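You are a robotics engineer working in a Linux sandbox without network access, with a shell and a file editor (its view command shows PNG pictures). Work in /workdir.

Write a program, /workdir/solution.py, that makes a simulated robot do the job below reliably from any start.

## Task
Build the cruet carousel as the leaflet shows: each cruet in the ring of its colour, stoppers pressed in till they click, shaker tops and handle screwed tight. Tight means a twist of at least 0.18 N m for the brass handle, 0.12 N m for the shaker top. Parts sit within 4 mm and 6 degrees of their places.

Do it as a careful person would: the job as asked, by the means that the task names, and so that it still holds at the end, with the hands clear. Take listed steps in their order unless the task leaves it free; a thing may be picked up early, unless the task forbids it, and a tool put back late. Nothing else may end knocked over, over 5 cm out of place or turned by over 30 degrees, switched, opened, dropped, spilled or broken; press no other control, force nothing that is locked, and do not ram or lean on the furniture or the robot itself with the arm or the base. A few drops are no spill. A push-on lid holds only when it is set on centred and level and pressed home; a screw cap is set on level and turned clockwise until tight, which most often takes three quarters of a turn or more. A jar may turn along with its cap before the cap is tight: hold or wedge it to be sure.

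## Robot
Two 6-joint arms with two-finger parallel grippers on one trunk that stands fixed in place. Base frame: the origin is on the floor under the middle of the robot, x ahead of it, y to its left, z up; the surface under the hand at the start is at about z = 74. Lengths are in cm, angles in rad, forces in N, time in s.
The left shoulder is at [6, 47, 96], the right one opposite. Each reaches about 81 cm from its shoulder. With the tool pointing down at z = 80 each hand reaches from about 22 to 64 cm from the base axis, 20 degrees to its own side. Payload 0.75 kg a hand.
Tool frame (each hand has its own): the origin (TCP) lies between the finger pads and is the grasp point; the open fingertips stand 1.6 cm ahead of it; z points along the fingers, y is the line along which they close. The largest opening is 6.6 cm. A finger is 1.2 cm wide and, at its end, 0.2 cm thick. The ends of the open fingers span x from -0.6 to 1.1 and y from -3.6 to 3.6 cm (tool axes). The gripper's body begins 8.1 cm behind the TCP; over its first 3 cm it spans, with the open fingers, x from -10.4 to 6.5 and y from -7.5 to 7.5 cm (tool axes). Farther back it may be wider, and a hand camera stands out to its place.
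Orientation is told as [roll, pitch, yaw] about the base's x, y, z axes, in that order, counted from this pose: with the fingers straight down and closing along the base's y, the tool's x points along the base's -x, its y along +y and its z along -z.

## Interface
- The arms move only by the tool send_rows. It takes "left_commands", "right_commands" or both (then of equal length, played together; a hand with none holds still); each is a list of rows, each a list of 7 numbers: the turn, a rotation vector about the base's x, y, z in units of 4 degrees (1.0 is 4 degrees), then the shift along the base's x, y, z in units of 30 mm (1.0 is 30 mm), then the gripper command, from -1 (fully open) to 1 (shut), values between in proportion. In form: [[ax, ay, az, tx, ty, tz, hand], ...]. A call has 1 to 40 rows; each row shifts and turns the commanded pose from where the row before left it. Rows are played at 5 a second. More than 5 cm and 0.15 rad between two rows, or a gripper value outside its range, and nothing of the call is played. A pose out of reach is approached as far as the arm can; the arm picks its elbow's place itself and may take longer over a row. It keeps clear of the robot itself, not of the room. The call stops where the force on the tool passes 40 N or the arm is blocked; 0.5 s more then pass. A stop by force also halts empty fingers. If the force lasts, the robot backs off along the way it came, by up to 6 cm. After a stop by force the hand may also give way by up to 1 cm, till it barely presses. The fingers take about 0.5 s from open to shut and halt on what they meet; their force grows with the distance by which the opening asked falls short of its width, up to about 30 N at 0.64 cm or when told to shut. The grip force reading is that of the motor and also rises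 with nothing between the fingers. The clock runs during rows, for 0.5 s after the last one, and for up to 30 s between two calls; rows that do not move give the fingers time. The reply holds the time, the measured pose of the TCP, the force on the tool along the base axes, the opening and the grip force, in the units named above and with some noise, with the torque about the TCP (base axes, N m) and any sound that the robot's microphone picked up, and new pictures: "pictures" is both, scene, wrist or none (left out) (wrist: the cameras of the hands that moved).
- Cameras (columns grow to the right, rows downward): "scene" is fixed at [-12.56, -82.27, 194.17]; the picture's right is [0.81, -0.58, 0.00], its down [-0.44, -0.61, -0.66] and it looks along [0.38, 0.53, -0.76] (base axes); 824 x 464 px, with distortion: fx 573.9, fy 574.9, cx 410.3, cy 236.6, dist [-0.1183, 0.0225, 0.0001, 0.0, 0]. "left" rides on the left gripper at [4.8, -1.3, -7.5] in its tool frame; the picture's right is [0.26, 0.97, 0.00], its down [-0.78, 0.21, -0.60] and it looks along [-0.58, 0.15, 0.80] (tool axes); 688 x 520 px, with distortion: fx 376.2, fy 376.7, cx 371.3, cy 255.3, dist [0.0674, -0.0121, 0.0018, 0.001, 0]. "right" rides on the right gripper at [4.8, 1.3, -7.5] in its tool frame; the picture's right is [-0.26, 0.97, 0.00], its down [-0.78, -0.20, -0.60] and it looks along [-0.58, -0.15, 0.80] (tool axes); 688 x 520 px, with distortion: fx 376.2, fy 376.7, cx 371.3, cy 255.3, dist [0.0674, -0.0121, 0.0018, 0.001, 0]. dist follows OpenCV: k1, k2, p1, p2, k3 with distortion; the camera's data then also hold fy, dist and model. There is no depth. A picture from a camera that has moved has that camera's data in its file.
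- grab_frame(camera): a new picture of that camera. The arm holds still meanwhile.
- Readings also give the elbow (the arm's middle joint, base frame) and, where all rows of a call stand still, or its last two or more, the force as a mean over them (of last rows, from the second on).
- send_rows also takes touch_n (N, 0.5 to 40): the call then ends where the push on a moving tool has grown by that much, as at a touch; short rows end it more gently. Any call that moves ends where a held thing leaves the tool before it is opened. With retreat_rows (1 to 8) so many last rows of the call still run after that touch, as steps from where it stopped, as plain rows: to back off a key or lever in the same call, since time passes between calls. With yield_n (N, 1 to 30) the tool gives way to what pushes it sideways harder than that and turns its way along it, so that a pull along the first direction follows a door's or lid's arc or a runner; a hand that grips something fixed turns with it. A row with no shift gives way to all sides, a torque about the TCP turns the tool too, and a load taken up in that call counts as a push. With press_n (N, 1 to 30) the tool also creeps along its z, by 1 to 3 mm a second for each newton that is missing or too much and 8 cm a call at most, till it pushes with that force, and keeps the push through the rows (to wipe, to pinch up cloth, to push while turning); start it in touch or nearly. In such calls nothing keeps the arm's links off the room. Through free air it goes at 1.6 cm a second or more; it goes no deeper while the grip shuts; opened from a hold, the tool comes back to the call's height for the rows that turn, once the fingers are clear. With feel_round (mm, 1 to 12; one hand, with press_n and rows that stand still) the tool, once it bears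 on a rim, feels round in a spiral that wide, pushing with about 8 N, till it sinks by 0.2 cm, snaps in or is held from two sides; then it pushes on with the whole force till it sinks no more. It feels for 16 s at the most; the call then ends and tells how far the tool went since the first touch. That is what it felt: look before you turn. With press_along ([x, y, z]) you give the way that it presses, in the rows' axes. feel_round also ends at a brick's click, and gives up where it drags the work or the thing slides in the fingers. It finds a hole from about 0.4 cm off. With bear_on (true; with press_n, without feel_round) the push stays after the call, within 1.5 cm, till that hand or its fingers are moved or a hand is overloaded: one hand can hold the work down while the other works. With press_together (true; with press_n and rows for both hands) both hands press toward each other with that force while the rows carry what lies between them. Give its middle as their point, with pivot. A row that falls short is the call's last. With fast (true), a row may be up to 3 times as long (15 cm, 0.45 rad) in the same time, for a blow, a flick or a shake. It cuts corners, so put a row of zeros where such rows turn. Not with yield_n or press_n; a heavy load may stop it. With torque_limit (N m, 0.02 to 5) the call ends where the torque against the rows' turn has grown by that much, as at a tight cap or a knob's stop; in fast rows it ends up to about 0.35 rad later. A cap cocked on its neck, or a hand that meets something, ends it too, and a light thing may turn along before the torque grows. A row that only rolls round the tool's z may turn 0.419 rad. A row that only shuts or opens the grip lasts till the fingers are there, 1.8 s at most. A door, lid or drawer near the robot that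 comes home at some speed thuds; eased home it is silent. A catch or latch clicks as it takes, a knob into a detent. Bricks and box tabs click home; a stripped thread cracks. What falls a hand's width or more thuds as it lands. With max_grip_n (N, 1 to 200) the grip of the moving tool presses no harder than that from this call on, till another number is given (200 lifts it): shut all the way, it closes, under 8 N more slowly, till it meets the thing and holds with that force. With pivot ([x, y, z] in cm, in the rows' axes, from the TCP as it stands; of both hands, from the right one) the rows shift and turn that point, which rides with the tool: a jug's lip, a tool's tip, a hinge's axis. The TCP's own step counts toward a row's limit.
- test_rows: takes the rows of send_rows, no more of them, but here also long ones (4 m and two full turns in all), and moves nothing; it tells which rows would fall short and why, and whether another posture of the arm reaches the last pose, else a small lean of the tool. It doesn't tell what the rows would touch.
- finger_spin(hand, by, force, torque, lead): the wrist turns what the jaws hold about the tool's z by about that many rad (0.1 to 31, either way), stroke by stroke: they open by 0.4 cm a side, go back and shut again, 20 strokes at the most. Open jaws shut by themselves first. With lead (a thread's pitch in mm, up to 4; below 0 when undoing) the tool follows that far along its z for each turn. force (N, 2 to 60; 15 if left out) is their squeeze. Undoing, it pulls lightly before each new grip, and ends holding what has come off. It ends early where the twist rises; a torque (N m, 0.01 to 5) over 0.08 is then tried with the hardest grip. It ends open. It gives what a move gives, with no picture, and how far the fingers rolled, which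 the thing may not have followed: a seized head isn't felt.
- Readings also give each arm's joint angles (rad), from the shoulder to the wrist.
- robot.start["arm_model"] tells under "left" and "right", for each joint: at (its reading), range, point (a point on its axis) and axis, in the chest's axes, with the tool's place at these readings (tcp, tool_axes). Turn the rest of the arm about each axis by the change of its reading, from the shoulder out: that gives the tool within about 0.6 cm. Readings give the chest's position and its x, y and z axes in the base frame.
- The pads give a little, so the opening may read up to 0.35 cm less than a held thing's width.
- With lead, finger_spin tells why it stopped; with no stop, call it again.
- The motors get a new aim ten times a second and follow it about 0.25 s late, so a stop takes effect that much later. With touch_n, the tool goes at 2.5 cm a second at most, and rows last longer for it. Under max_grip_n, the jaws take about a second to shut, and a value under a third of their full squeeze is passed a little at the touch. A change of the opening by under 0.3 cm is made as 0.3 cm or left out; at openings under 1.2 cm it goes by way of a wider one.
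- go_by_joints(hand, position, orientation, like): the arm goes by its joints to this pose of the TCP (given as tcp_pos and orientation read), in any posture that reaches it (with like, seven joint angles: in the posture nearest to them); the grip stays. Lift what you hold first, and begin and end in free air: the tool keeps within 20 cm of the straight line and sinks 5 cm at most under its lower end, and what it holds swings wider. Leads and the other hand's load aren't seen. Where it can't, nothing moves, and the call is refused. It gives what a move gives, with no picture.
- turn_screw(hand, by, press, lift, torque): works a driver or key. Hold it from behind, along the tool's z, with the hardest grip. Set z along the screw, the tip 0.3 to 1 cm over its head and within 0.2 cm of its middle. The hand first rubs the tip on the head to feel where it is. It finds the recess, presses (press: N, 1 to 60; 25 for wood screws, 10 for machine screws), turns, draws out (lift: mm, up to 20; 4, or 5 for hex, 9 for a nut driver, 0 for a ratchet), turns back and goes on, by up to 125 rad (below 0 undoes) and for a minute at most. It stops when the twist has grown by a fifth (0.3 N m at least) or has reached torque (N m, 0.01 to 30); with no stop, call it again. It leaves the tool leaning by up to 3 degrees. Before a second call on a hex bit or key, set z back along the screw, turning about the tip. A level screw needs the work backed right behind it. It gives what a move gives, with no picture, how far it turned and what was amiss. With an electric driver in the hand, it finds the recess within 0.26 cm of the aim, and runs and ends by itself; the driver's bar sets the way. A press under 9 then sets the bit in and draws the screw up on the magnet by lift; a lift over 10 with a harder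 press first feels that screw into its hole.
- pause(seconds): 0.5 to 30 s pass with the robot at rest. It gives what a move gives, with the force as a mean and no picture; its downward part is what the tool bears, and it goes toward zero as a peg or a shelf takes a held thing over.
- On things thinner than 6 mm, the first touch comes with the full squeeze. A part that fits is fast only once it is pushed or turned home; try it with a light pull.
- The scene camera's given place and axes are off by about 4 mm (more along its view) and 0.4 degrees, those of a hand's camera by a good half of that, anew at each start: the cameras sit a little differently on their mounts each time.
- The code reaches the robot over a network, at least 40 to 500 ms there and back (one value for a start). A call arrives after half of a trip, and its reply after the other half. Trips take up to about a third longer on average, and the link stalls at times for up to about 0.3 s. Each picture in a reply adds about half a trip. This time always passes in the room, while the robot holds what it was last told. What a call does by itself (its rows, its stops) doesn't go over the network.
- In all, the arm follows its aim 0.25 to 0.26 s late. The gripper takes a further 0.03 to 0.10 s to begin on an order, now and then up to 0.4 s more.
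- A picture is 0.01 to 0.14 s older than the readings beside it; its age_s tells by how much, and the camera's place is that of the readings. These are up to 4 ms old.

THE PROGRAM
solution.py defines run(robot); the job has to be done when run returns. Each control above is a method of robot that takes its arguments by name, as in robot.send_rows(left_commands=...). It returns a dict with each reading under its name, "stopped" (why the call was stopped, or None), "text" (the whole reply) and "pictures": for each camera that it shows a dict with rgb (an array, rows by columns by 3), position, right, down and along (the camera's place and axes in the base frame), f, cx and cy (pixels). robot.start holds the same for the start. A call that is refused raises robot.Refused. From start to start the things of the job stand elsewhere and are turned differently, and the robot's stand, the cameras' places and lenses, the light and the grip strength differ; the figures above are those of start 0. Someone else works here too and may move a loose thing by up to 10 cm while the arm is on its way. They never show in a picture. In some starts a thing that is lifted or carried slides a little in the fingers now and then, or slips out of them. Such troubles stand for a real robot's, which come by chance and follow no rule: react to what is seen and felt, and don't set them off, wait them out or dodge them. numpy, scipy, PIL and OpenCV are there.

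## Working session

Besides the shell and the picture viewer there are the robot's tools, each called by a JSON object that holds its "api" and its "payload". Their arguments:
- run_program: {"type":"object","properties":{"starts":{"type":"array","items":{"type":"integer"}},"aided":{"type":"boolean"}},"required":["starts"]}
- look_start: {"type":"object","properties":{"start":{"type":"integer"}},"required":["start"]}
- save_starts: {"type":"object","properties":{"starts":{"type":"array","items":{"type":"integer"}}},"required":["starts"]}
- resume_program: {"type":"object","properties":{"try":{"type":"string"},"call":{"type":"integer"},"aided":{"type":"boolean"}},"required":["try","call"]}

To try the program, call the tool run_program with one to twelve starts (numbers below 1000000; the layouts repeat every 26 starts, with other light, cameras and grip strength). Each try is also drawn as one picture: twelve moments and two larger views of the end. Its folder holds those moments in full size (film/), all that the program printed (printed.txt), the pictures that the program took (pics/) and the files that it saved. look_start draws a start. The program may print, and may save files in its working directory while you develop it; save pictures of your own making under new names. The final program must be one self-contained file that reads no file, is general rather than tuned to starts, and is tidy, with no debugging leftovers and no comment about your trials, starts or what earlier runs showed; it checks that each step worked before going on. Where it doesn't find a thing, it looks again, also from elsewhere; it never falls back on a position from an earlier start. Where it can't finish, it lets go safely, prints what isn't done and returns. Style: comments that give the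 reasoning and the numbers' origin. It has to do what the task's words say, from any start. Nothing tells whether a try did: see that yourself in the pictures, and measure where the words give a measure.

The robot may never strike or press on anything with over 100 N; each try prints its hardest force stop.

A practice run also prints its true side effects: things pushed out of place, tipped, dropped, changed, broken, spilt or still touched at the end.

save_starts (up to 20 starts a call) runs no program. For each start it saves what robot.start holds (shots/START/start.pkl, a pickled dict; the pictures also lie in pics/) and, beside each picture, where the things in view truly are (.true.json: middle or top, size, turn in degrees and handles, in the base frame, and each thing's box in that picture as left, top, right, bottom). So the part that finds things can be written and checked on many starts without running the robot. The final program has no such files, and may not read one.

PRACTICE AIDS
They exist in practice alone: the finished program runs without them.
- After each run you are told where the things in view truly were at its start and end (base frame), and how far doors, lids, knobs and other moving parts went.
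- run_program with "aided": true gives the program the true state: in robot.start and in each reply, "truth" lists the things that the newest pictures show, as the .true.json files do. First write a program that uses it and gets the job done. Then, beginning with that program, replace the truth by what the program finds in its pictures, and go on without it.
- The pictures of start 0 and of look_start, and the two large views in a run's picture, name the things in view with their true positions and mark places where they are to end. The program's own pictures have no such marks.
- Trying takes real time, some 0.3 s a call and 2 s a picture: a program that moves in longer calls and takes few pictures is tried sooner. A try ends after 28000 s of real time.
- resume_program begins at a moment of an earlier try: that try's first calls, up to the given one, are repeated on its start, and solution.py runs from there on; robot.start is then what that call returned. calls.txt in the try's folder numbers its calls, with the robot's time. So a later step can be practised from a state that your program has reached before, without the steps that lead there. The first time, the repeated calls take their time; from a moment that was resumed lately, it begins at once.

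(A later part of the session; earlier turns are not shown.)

```bash
cd /workdir && ls -la . src dev && wc -l src/*.py && cat dev/build.sh
```

```text
.:
total 108
drwxr-xr-x 10 agent agent  4096 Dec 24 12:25 .
drwxr-xr-x 22 root  root   4096 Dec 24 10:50 ..
drwxr-xr-x  2 agent agent  4096 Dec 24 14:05 __pycache__
drwxr-xr-x  3 agent agent  4096 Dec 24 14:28 dev
drwxr-xr-x  2 agent agent  4096 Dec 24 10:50 pics
drwxr-xr-x 37 agent agent  4096 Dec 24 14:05 runs
drwxr-xr-x 28 agent agent  4096 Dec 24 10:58 shots
-rw-r--r--  1 agent agent 63645 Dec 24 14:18 solution.py
drwxr-xr-x  2 agent agent  4096 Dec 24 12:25 src
drwxr-xr-x  3 agent agent  4096 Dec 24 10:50 start0
drwxr-xr-x  2 agent agent  4096 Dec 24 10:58 v

dev:
total 1684
drwxr-xr-x  3 agent agent   4096 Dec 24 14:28 .
drwxr-xr-x 10 agent agent   4096 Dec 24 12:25 ..
-rw-r--r--  1 agent agent   4501 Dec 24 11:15 ba0.py
-rwxr-xr-x  1 agent agent    106 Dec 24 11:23 build.sh
-rw-r--r--  1 agent agent   4304 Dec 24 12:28 cache1.pkl
-rw-r--r--  1 agent agent   4249 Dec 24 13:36 cache24.pkl
-rw-r--r--  1 agent agent 263036 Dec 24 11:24 cal0.pkl
-rw-r--r--  1 agent agent    389 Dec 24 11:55 cal0b.pkl
-rw-r--r--  1 agent agent 434990 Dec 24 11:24 cal3.pkl
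-rw-r--r--  1 agent agent 351684 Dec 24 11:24 cal9.pkl
-rw-r--r--  1 agent agent   1198 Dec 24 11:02 cam0.py
-rw-r--r--  1 agent agent    993 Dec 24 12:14 devrun.py
-rw-r--r--  1 agent agent   1297 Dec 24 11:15 err0.py
-rw-r--r--  1 agent agent   3143 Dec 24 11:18 err1.py
-rw-r--r--  1 agent agent   1420 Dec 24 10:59 ex1.py
-rw-r--r--  1 agent agent   1021 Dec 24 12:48 ex10.py
-rw-r--r--  1 agent agent   1108 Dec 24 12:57 ex11.py
-rw-r--r--  1 agent agent    641 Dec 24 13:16 ex12.py
-rw-r--r--  1 agent agent   1596 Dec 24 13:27 ex13.py
-rw-r--r--  1 agent agent   1124 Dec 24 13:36 ex14.py
-rw-r--r--  1 agent agent   1474 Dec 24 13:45 ex15.py
-rw-r--r--  1 agent agent   1121 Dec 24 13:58 ex16.py
-rw-r--r--  1 agent agent   1465 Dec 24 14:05 ex17.py
-rw-r--r--  1 agent agent   1130 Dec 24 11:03 ex2.py
-rw-r--r--  1 agent agent   1249 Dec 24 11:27 ex3.py
-rw-r--r--  1 agent agent   1658 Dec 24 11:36 ex4.py
-rw-r--r--  1 agent agent   1299 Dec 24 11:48 ex5.py
-rw-r--r--  1 agent agent   1587 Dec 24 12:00 ex6.py
-rw-r--r--  1 agent agent    973 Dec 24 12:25 ex7.py
-rw-r--r--  1 agent agent   1644 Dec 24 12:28 ex8.py
-rw-r--r--  1 agent agent    762 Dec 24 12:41 ex9.py
-rw-r--r--  1 agent agent   1842 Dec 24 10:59 ex_lib.py
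-rw-r--r--  1 agent agent   6922 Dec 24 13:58 exlib.py
-rwxr-xr-x  1 agent agent    136 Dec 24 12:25 go.sh
-rw-r--r--  1 agent agent   1805 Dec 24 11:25 heat.py
-rw-r--r--  1 agent agent    604 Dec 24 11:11 kin0.py
-rw-r--r--  1 agent agent  63645 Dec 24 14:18 lib.py
-rw-r--r--  1 agent agent    923 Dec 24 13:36 mkcache.py
-rw-r--r--  1 agent agent    714 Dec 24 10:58 mont.py
-rw-r--r--  1 agent agent   4875 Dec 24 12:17 prof.py
-rw-r--r--  1 agent agent   1229 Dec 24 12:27 sf.py
drwxr-xr-x  2 agent agent   4096 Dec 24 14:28 src_old1
-rw-r--r--  1 agent agent   1025 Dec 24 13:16 stiff.py
-rw-r--r--  1 agent agent   1326 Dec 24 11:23 t1.py
-rw-r--r--  1 agent agent   1209 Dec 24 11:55 t10.py
-rw-r--r--  1 agent agent   1330 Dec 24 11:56 t11.py
-rw-r--r--  1 agent agent    791 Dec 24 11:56 t12.py
-rw-r--r--  1 agent agent    788 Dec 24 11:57 t13.py
-rw-r--r--  1 agent agent    393 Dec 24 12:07 t14.py
-rw-r--r--  1 agent agent    826 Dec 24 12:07 t15.py
-rw-r--r--  1 agent agent   1274 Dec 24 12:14 t16.py
-rw-r--r--  1 agent agent   3046 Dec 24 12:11 t17.py
-rw-r--r--  1 agent agent   4813 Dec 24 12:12 t18.py
-rw-r--r--  1 agent agent    474 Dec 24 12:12 t19.py
-rw-r--r--  1 agent agent    475 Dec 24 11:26 t2.py
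-rw-r--r--  1 agent agent    977 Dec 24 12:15 t20.py
-rw-r--r--  1 agent agent    312 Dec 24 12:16 t21.py
-rw-r--r--  1 agent agent    414 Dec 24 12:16 t22.py
-rw-r--r--  1 agent agent    555 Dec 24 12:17 t23.py
-rw-r--r--  1 agent agent    703 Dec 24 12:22 t24.py
-rw-r--r--  1 agent agent    846 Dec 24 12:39 t25.py
-rw-r--r--  1 agent agent    409 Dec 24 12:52 t26.py
-rw-r--r--  1 agent agent    233 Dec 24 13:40 t27.py
-rw-r--r--  1 agent agent   1193 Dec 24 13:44 t28.py
-rw-r--r--  1 agent agent    406 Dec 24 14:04 t29.py
-rw-r--r--  1 agent agent   1076 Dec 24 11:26 t3.py
-rw-r--r--  1 agent agent    503 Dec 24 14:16 t30.py
-rw-r--r--  1 agent agent   1367 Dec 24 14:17 t31.py
-rw-r--r--  1 agent agent   1479 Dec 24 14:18 t32.py
-rw-r--r--  1 agent agent    730 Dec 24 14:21 t33.py
-rw-r--r--  1 agent agent   1089 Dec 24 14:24 t34.py
-rw-r--r--  1 agent agent   1254 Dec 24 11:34 t4.py
-rw-r--r--  1 agent agent    749 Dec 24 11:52 t5.py
-rw-r--r--  1 agent agent    251 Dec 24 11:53 t6.py
-rw-r--r--  1 agent agent    425 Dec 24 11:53 t7.py
-rw-r--r--  1 agent agent    861 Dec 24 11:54 t8.py
-rw-r--r--  1 agent agent    933 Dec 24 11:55 t9.py
-rw-r--r--  1 agent agent   3888 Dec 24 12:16 tools.py
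-rw-r--r--  1 agent agent 269803 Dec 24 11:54 tr0b.pkl
-rw-r--r--  1 agent agent    724 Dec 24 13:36 zz.py

src:
total 96
drwxr-xr-x  2 agent agent  4096 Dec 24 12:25 .
drwxr-xr-x 10 agent agent  4096 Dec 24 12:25 ..
-rw-r--r--  1 agent agent  6189 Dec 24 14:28 a_kin.py
-rw-r--r--  1 agent agent  7447 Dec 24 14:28 b_view.py
-rw-r--r--  1 agent agent  4950 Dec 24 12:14 c_calib.py
-rw-r--r--  1 agent agent 15126 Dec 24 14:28 d_shape.py
-rw-r--r--  1 agent agent  3253 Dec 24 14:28 e_parts.py
-rw-r--r--  1 agent agent 12720 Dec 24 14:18 f_find.py
-rw-r--r--  1 agent agent 11943 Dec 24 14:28 g_arm.py
-rw-r--r--  1 agent agent  4966 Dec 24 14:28 h_plan.py
-rw-r--r--  1 agent agent  8061 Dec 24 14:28 i_work.py
  155 src/a_kin.py
  144 src/b_view.py
   95 src/c_calib.py
  275 src/d_shape.py
   60 src/e_parts.py
  245 src/f_find.py
  252 src/g_arm.py
  116 src/h_plan.py
  148 src/i_work.py
 1490 total
#!/bin/bash
cd /workdir; cat src/[a-y]_*.py > dev/lib.py; cat dev/lib.py ${1:-src/z_run.py} > solution.py
```

```bash
cd /workdir && cat src/a_kin.py src/b_view.py src/c_calib.py
```

```text
import itertools
import math

import cv2
import numpy as np
from scipy import sparse
from scipy.optimize import linear_sum_assignment
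from scipy.spatial import ConvexHull, cKDTree
from scipy.spatial.transform import Rotation

UP = np.array([0.0, 0.0, 1.0])
TOOL_DOWN = np.diag([-1.0, 1.0, -1.0])  # tool axes at roll = pitch = yaw = 0


def turn(vector):
    """Rotation matrix of a rotation vector."""
    return cv2.Rodrigues(np.asarray(vector, float))[0]


def turn_of(matrix):
    """Rotation vector of a rotation matrix."""
    return Rotation.from_matrix(matrix).as_rotvec()


def skew(v):
    """Cross-product matrices of an array of vectors."""
    m = np.zeros(v.shape[:-1] + (3, 3))
    m[..., 0, 1], m[..., 0, 2], m[..., 1, 2] = -v[..., 2], v[..., 1], -v[..., 0]
    return m - np.swapaxes(m, -1, -2)


def unit(v):
    return v / np.maximum(np.linalg.norm(v, axis=-1, keepdims=True), 1e-9)


def wrap(angle):
    return (angle + math.pi) % (2 * math.pi) - math.pi


def heading(angle):
    return np.array([math.cos(angle), math.sin(angle), 0.0])


def attitude(yaw, lean=0.0):
    """Tool axes with the fingers leaning from the vertical towards the heading yaw.

    The line along which the fingers close stays level, so an upright part is gripped square.
    """
    return turn(UP * yaw) @ turn([0.0, -lean, 0.0]) @ TOOL_DOWN


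class Pose:
    """A place p (cm) and axes R (columns)."""

    def __init__(self, p, R=None):
        self.p = np.array(p, float)
        self.R = np.eye(3) if R is None else np.array(R, float)

    def __matmul__(self, other):
        return Pose(self.p + self.R @ other.p, self.R @ other.R)

    def inverse(self):
        return Pose(-self.R.T @ self.p, self.R.T)

    def apply(self, points):
        return np.asarray(points) @ self.R.T + self.p

    def local(self, points):
        return (np.asarray(points) - self.p) @ self.R

    def shifted(self, by):
        return Pose(self.p + by, self.R)

    def moved(self, twist):
        """Shifted by twist[:3] and turned about its own origin by twist[3:] (base axes)."""
        return Pose(self.p + twist[:3], turn(twist[3:]) @ self.R)

    def twist_to(self, other):
        return np.r_[other.p - self.p, turn_of(other.R @ self.R.T)]

    def tilt(self):
        return math.acos(min(1.0, self.R[2, 2]))


class Chain:
    """One arm's geometry, and the errors of its readings once they are calibrated.

    The errors are a constant offset in each joint, a small shift and turn of the hand camera on
    its mount, and a small shift and tilt of the arm's base.
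    """

    JOINTS = [0, 1, 3, 4, 5, 6]  # the third of the seven readings is a fixed dummy
    # Their spread before calibration (cm, rad), from the robot's description: "2 to 6 degrees" at the
    # wrist, "some millimetres" in place, and 0.2 cm and 0.2 degrees for the camera, more along its view.
    SPREAD = np.r_[[0.015] * 3, [0.05] * 3, 0.17, 0.17, 0.33, [0.003] * 3, [0.5] * 3, [0.006] * 2]

    def __init__(self, start, side):
        model = start["arm_model"][side]
        chest = Pose(start["chest position"])
        self.axes = unit(np.array(model["axis"], float)[self.JOINTS])
        self.points = chest.apply(np.array(model["point"], float)[self.JOINTS])
        self.tool = Pose(chest.apply(model["tcp"]), Rotation.from_matrix(np.array(model["tool_axes"]).T).as_matrix())
        self.limits = np.array(model["range"])[self.JOINTS]
        # Refer everything to the posture with all joints at zero: the arm straight up.
        self.tool, self.axes, self.points = self.frames(-np.array(model["at"])[self.JOINTS])
        self.shoulder = self.points[1]
        self.errors = np.zeros(len(self.SPREAD))
        self.white = np.full(3, 255.0)  # what its camera reads for a white surface

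    def frames(self, q):
        """The tool's pose and each joint's axis and point at the joint angles q."""
        at = Pose(np.zeros(3))
        axes, points = [], []
        for axis, point, angle in zip(self.axes, self.points, q):
            axes.append(at.R @ axis)
            points.append(at.apply(point))
            R = turn(axis * angle)
            at = at @ Pose(point - R @ point, R)
        return at @ self.tool, np.array(axes), np.array(points)

    def jacobian(self, q, point=None):
        tool, axes, points = self.frames(q)
        return np.r_[np.cross(axes, (tool.p if point is None else point) - points).T, axes.T]

    def solve(self, pose):
        """Joint angles (elbow up, wrist bent down) for a tool pose; None if out of reach."""
        upper, fore = self.points[2] - self.shoulder, self.points[4] - self.points[2]
        a, b = np.linalg.norm(upper), np.linalg.norm(fore)
        w = pose.p - pose.R[:, 2] * np.linalg.norm(self.tool.p - self.points[4]) - self.shoulder
        d = np.linalg.norm(w)
        if not 12.0 < d < a + b:
            return None
        crank = math.atan2(upper[0], upper[2])
        bend = math.acos((d * d - a * a - b * b) / (2 * a * b))
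        swing = math.atan2(w[1], w[0])
        lift = math.atan2(math.hypot(w[0], w[1]), w[2]) - math.atan2(b * math.sin(bend), a + b * math.cos(bend))
        M = (turn(UP * swing) @ turn([0.0, lift + bend, 0.0])).T @ pose.R
        q = np.array([swing, lift - crank, bend + crank, math.atan2(M[1, 2], M[0, 2]),
                      math.acos(np.clip(M[2, 2], -1, 1)), math.atan2(M[2, 1], -M[2, 0])])
        q *= np.round(self.axes.sum(axis=1))  # the left arm counts some joints the other way
        for _ in range(2):  # the model's axes are not exactly square: polish
            q = q + np.linalg.lstsq(self.jacobian(q), self.frames(q)[0].twist_to(pose), rcond=1e-4)[0]
        return q

    def base(self):
        """The rigid motion that takes the arm from where it should stand to where it does."""
        R = turn([*self.errors[15:17], 0.0])
        return Pose(self.errors[12:15] + self.shoulder - R @ self.shoulder, R)

    def true_pose(self, q):
        return self.base() @ self.frames(q + self.errors[:6])[0]

    def correction(self, q):
        """The rigid motion that takes the hand from where it is read to where it is."""
        return self.true_pose(q) @ self.frames(q)[0].inverse()


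class Block:
    """A convex piece of the hand, lofted through rectangles (x0, x1, y0, y1, z)."""

    def __init__(self, spacing, *slices):
        corners = [(x, y, z) for x0, x1, y0, y1, z in slices for x in (x0, x1) for y in (y0, y1)]
        self.planes = np.unique(ConvexHull(corners).equations.round(5), axis=0)
        points = []
        for a, b in zip(np.array(slices), np.array(slices[1:])):
            for x0, x1, y0, y1, z in np.linspace(a, b, int(abs(b[4] - a[4]) / spacing) + 2):
                xs, ys = (np.linspace(u, v, int((v - u) / spacing) + 2) for u, v in ((x0, x1), (y0, y1)))
                points += [(x, y, z) for x in xs for y in ys if x in (x0, x1) or y in (y0, y1) or z == slices[0][4]]
        self.points = np.array(points)


# The hand in tool axes (cm). A finger's y counts outward from its pad: a blade that widens from
# the tip, then its thick root. Finger sizes are read off the hand camera's pictures; those of the
# palm, the camera's stalk and the housing opposite to it are from the robot's description.
PAD_X, TIP_Z = 0.35, 1.6
FINGER = [Block(0.6, (-0.25, 0.95, 0.0, 0.2, TIP_Z), (-1.7, 2.7, 0.2, 2.0, -4.8)),
          Block(1.2, (-1.7, 2.7, 0.3, 2.2, -4.8), (-2.3, 3.2, 0.4, 2.2, -5.5), (-2.3, 3.2, 0.4, 2.2, -6.4),
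                (-1.8, 1.8, 0.4, 2.2, -8.1))]
BODY = [Block(1.6, (-2.8, 2.8, -7.5, 7.5, -8.1), (-3.5, 3.5, -7.5, 7.5, -11.5)),
        Block(2.5, (-3.5, 3.5, -3.5, 3.5, -11.5), (-3.5, 3.5, -3.5, 3.5, -23.0)),
        Block(1.2, (2.5, 6.5, -2.8, 2.8, -6.6), (2.5, 6.5, -2.8, 2.8, -10.5)),
        Block(1.8, (-10.4, -2.8, -2.8, 2.8, -10.0), (-10.4, -2.8, -2.8, 2.8, -16.0))]


def finger_hulls(opening):
    return [np.c_[block.planes[:, :3] * [1.0, sign, 1.0], block.planes[:, 3] - block.planes[:, 1] * opening / 2]
            for sign in (1.0, -1.0) for block in FINGER]


def hand_hulls(opening):
    return finger_hulls(opening) + [block.planes for block in BODY]


def finger_points(opening):
    one = np.concatenate([block.points for block in FINGER]) + [0.0, opening / 2, 0.0]
    return np.r_[one, one * [1.0, -1.0, 1.0]]


BODY_POINTS = np.concatenate([block.points for block in BODY])


def hull_blocks(planes, points, eye, margin):
    """Whether the sight lines from points to eye pass through the hull, grown by margin."""
    a = points @ planes[:, :3].T + planes[:, 3] - margin
    b = eye @ planes[:, :3].T + planes[:, 3] - margin
    with np.errstate(divide="ignore", invalid="ignore"):
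        t = a / (a - b)
    enter = np.where(a > 0, np.where(b > 0, 2.0, t), 0.0).max(axis=1)
    leave = np.where((a <= 0) & (b > 0), t, 1.0).min(axis=1)
    return enter < leave


class View:
    """A picture with its camera; the camera's pose follows the arm's calibration."""

    def __init__(self, picture, chain, q, tool, opening):
        self.rgb = np.ascontiguousarray(picture["rgb"][:, :, :3])
        axes = np.array([picture["right"], picture["down"], picture["along"]], float).T
        self.read = Pose(picture["position"], Rotation.from_matrix(axes).as_matrix())
        self.focal = np.array([picture["f"], picture.get("fy", picture["f"])], float)
        self.centre = np.array([picture["cx"], picture["cy"]], float)
        self.dist = np.array(picture.get("dist", np.zeros(5)), float)
        self.chain, self.q, self.read_tool, self.opening = chain, q, tool, opening
        self.size = np.array(self.rgb.shape[1::-1])
        self.smooth = cv2.GaussianBlur(self.rgb, (0, 0), 0.8)  # against the grain
        self.other_hands = []  # (pose, hulls) of a hand that works in this view
        self._clear = None
        self.update()

    def update(self):
        fix = self.chain.correction(self.q)
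        self.tool = fix @ self.read_tool
        self.pose = fix @ self.read @ Pose(self.chain.errors[6:9], turn(self.chain.errors[9:12]))

    def by_errors(self):
        """How the camera's pose (shift, turn) changes with each of the arm's errors."""
        joints = self.chain.jacobian(self.q + self.chain.errors[:6], self.pose.p)
        base = np.block([[np.eye(3), -skew(self.pose.p - self.chain.shoulder)], [np.zeros((3, 3)), np.eye(3)]])
        return np.c_[joints, np.kron(np.eye(2), self.pose.R), base[:, :5]]

    def project(self, points):
        """Pixels of base-frame points; those behind or far beside the camera land off the picture."""
        c = self.pose.local(points)
        depth = np.maximum(c[..., 2], 1e-3)
        x, y = np.clip(c[..., 0] / depth, -1.6, 1.6), np.clip(c[..., 1] / depth, -1.6, 1.6)
        k1, k2, p1, p2 = self.dist[:4]
        r2 = x * x + y * y
        gain = 1 + r2 * (k1 + k2 * r2)
        u = x * gain + 2 * p1 * x * y + p2 * (r2 + 2 * x * x)
        v = y * gain + p1 * (r2 + 2 * y * y) + 2 * p2 * x * y
        return np.stack([u, v], -1) * self.focal + self.centre

    def by_point(self, points):
        """Change of the pixels with the points (n x 2 x 3); the slight distortion is left out."""
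        c = self.pose.local(points)
        J = np.zeros((len(c), 2, 3))
        J[:, 0, 0] = J[:, 1, 1] = 1 / c[:, 2]
        J[:, :, 2] = -c[:, :2] / c[:, 2:] ** 2
        return (J * self.focal[:, None]) @ self.pose.R.T

    def rays(self, pixels):
        K = np.array([[self.focal[0], 0, self.centre[0]], [0, self.focal[1], self.centre[1]], [0, 0, 1]])
        flat = cv2.undistortPoints(np.asarray(pixels, float).reshape(-1, 1, 2), K, self.dist).reshape(-1, 2)
        return unit(np.c_[flat, np.ones(len(flat))]) @ self.pose.R.T

    def on_level(self, pixels, z):
        d = self.rays(pixels)
        return self.pose.p + d * ((z - self.pose.p[2]) / np.minimum(d[:, 2], -1e-3))[:, None]

    def may_show(self, centre, size):
        """Whether any of a sphere lies in the field of view, near enough to be measured."""
        x, y, z = self.pose.local(centre)
        return abs(x) < z + 1.5 * size and abs(y) < 0.7 * z + 1.3 * size and math.hypot(x, y, z) < 42.0 + size

    def in_sight(self, points, margin=0.1):
        """Whether points lie in the picture and not behind the fingers."""
        pixels = self.project(points)
        seen = ((pixels > 3) & (pixels < self.size - 4)).all(axis=1)
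        hands = [(self.tool, finger_hulls(self.opening))] + self.other_hands
        for tool, hulls in hands if seen.any() else ():
            local, eye = tool.local(points[seen]), tool.local(self.pose.p)
            seen[seen] = ~np.any([hull_blocks(planes, local, eye, margin) for planes in hulls], axis=0)
        return seen

    def clear_at(self, pixels):
        """Like in_sight, but quick and coarse: by pixels, for things beyond the fingers."""
        if self._clear is None:
            grid = np.mgrid[0:self.size[1]:4, 0:self.size[0]:4][::-1].transpose(1, 2, 0)
            seen = self.in_sight(self.pose.p + 30.0 * self.rays(grid + 0.0), 0.2)
            self._clear = cv2.erode(seen.reshape(grid.shape[:2]).astype(np.float32), np.ones((3, 3)))
        return cv2.remap(self._clear, pixels / 4, None, cv2.INTER_NEAREST)

    def sample(self, pixels):
        """Colours at pixels."""
        flat = pixels.reshape(-1, 2).astype(np.float32)
        rows = -(-len(flat) // 1000)  # remap takes maps of limited width only
        grid = np.resize(flat, (rows, 1000, 2))
        colours = cv2.remap(self.smooth, grid, None, cv2.INTER_LINEAR, borderMode=cv2.BORDER_REPLICATE)
        return colours.reshape(-1, 3)[:len(flat)].reshape(pixels.shape[:-1] + (3,)).astype(np.float32)


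def find_features(view):
    """SIFT features of a view that are clear of the fingers: (pixels, descriptors, spread in px)."""
    grey = cv2.cvtColor(view.rgb, cv2.COLOR_RGB2GRAY)
    grey = cv2.convertScaleAbs(grey, alpha=220.0 / max(np.percentile(grey, 99), 40.0))
    keys, marks = cv2.SIFT_create(1800, contrastThreshold=0.012).detectAndCompute(grey, None)
    if len(keys) < 20:
        return np.zeros((0, 2)), np.zeros((0, 128), np.float32), np.zeros(0)
    pixels = np.array([k.pt for k in keys]) - 0.25  # SIFT's doubled picture shifts them by a quarter pixel
    free = view.in_sight(view.pose.p + 30.0 * view.rays(pixels), 0.25)
    marks = np.sqrt(marks / np.maximum(marks.sum(axis=1, keepdims=True), 1.0))
    spread = 0.5 * np.clip(np.array([k.size for k in keys]) / 4, 1, 4)
    return pixels[free], marks[free], spread[free]


def feature_tracks(views):
    """Features matched over three or more views: (view index, point index, pixel, spread, points)."""
    features = [find_features(view) for view in views]
    rays = [view.rays(f[0]) if len(f[0]) else None for view, f in zip(views, features)]
    parent = {}

    def root(key):
        while parent.setdefault(key, key) != key:
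            key = parent[key]
        return key

    for i, j in ((i, j) for i in range(len(views)) for j in range(i)):
        if rays[i] is None or rays[j] is None:
            continue
        likeness = features[i][1] @ features[j][1].T
        rows = np.arange(len(likeness))
        best = likeness.argmax(axis=1)
        mutual = likeness.argmax(axis=0)[best] == rows
        first = likeness[rows, best]
        likeness[rows, best] = 0
        a = rows[mutual & (1 - first < 0.6 * (1 - likeness.max(axis=1)))]  # Lowe's ratio, squared
        if len(a) < 15:
            continue
        flat = [(r @ v.pose.R) for r, v in ((rays[i][a], views[i]), (rays[j][best[a]], views[j]))]
        flat = [f[:, :2] / f[:, 2:] for f in flat]
        agree = cv2.findEssentialMat(flat[0], flat[1], np.eye(3), cv2.RANSAC, 0.999, 1.0 / views[i].focal[0])[1]
        if agree is not None and agree.sum() >= 12:
            for k in a[agree.ravel() > 0]:
                parent[root((i, k))] = root((j, best[k]))
    groups = {}
    for key in list(parent):
        groups.setdefault(root(key), []).append(key)
    seen, points = [], []
    for group in groups.values():
        if len(group) < 3 or len({i for i, _ in group}) < len(group):
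            continue
        d = np.array([rays[i][k] for i, k in group])
        eyes = np.array([views[i].pose.p for i, _ in group])
        across = np.eye(3) - d[:, :, None] * d[:, None, :]
        if np.linalg.eigvalsh(across.sum(axis=0))[0] < 0.01:
            continue
        point = np.linalg.solve(across.sum(axis=0), np.einsum("nij,nj->i", across, eyes))
        # The readings are off by up to some 6 degrees; a ray that misses by more is a wrong match.
        if 66.0 < point[2] < 110.0 and (np.sum(unit(point - eyes) * d, axis=1) > math.cos(0.13)).all():
            seen += [(i, len(points), *features[i][0][k], features[i][2][k]) for i, k in group]
            points.append(point)
    seen = np.array(seen).reshape(-1, 5)
    return seen[:, 0].astype(int), seen[:, 1].astype(int), seen[:, 2:4], seen[:, 4], np.array(points)


def feature_equations(views, chains, tracks, scale):
    """Normal equations (H, g) of the arms' errors from the tracks, with the points eliminated.

    Also returns a function that moves the points once the errors' step is known, and the share
    of the observations that fit. Misses beyond scale (in spreads) count less and less.
    """
    which, point, pixel, spread, points = tracks
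    n, each = len(which), len(Chain.SPREAD)
    miss, by_point, by_error = np.zeros((n, 2)), np.zeros((n, 2, 3)), np.zeros((n, 2, each * len(chains)))
    for i, view in enumerate(views):
        own = np.flatnonzero(which == i)
        X = points[point[own]]
        miss[own] = view.project(X) - pixel[own]
        by_point[own] = J = view.by_point(X)
        k = each * chains.index(view.chain)
        by_error[own, :, k:k + each] = np.concatenate([-J, J @ skew(X - view.pose.p)], axis=2) @ view.by_errors()
    size = np.linalg.norm(miss, axis=1) / spread
    weight = 1 / (spread ** 2 * (1 + (size / scale) ** 2))
    gather = sparse.csr_matrix((weight, (point, np.arange(n))), shape=(len(points), n))
    both = np.concatenate([by_point, by_error, miss[:, :, None]], axis=2)
    sums = (gather @ np.einsum("nia,nib->nab", by_point, both).reshape(n, -1)).reshape(len(points), 3, -1)
    solved = np.linalg.solve(sums[:, :, :3] + 1e-4 * np.eye(3), sums[:, :, 3:])
    rest = both[:, :, 3:].reshape(2 * n, -1)
    system = rest.T @ (rest * np.repeat(weight, 2)[:, None]) - np.einsum("pia,pib->ab", sums[:, :, 3:], solved)

    def follow(step):
        points[:] -= solved @ np.r_[step, 1.0]

    return system[:-1, :-1], system[:-1, -1], follow, float(np.mean(size < 3))
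```

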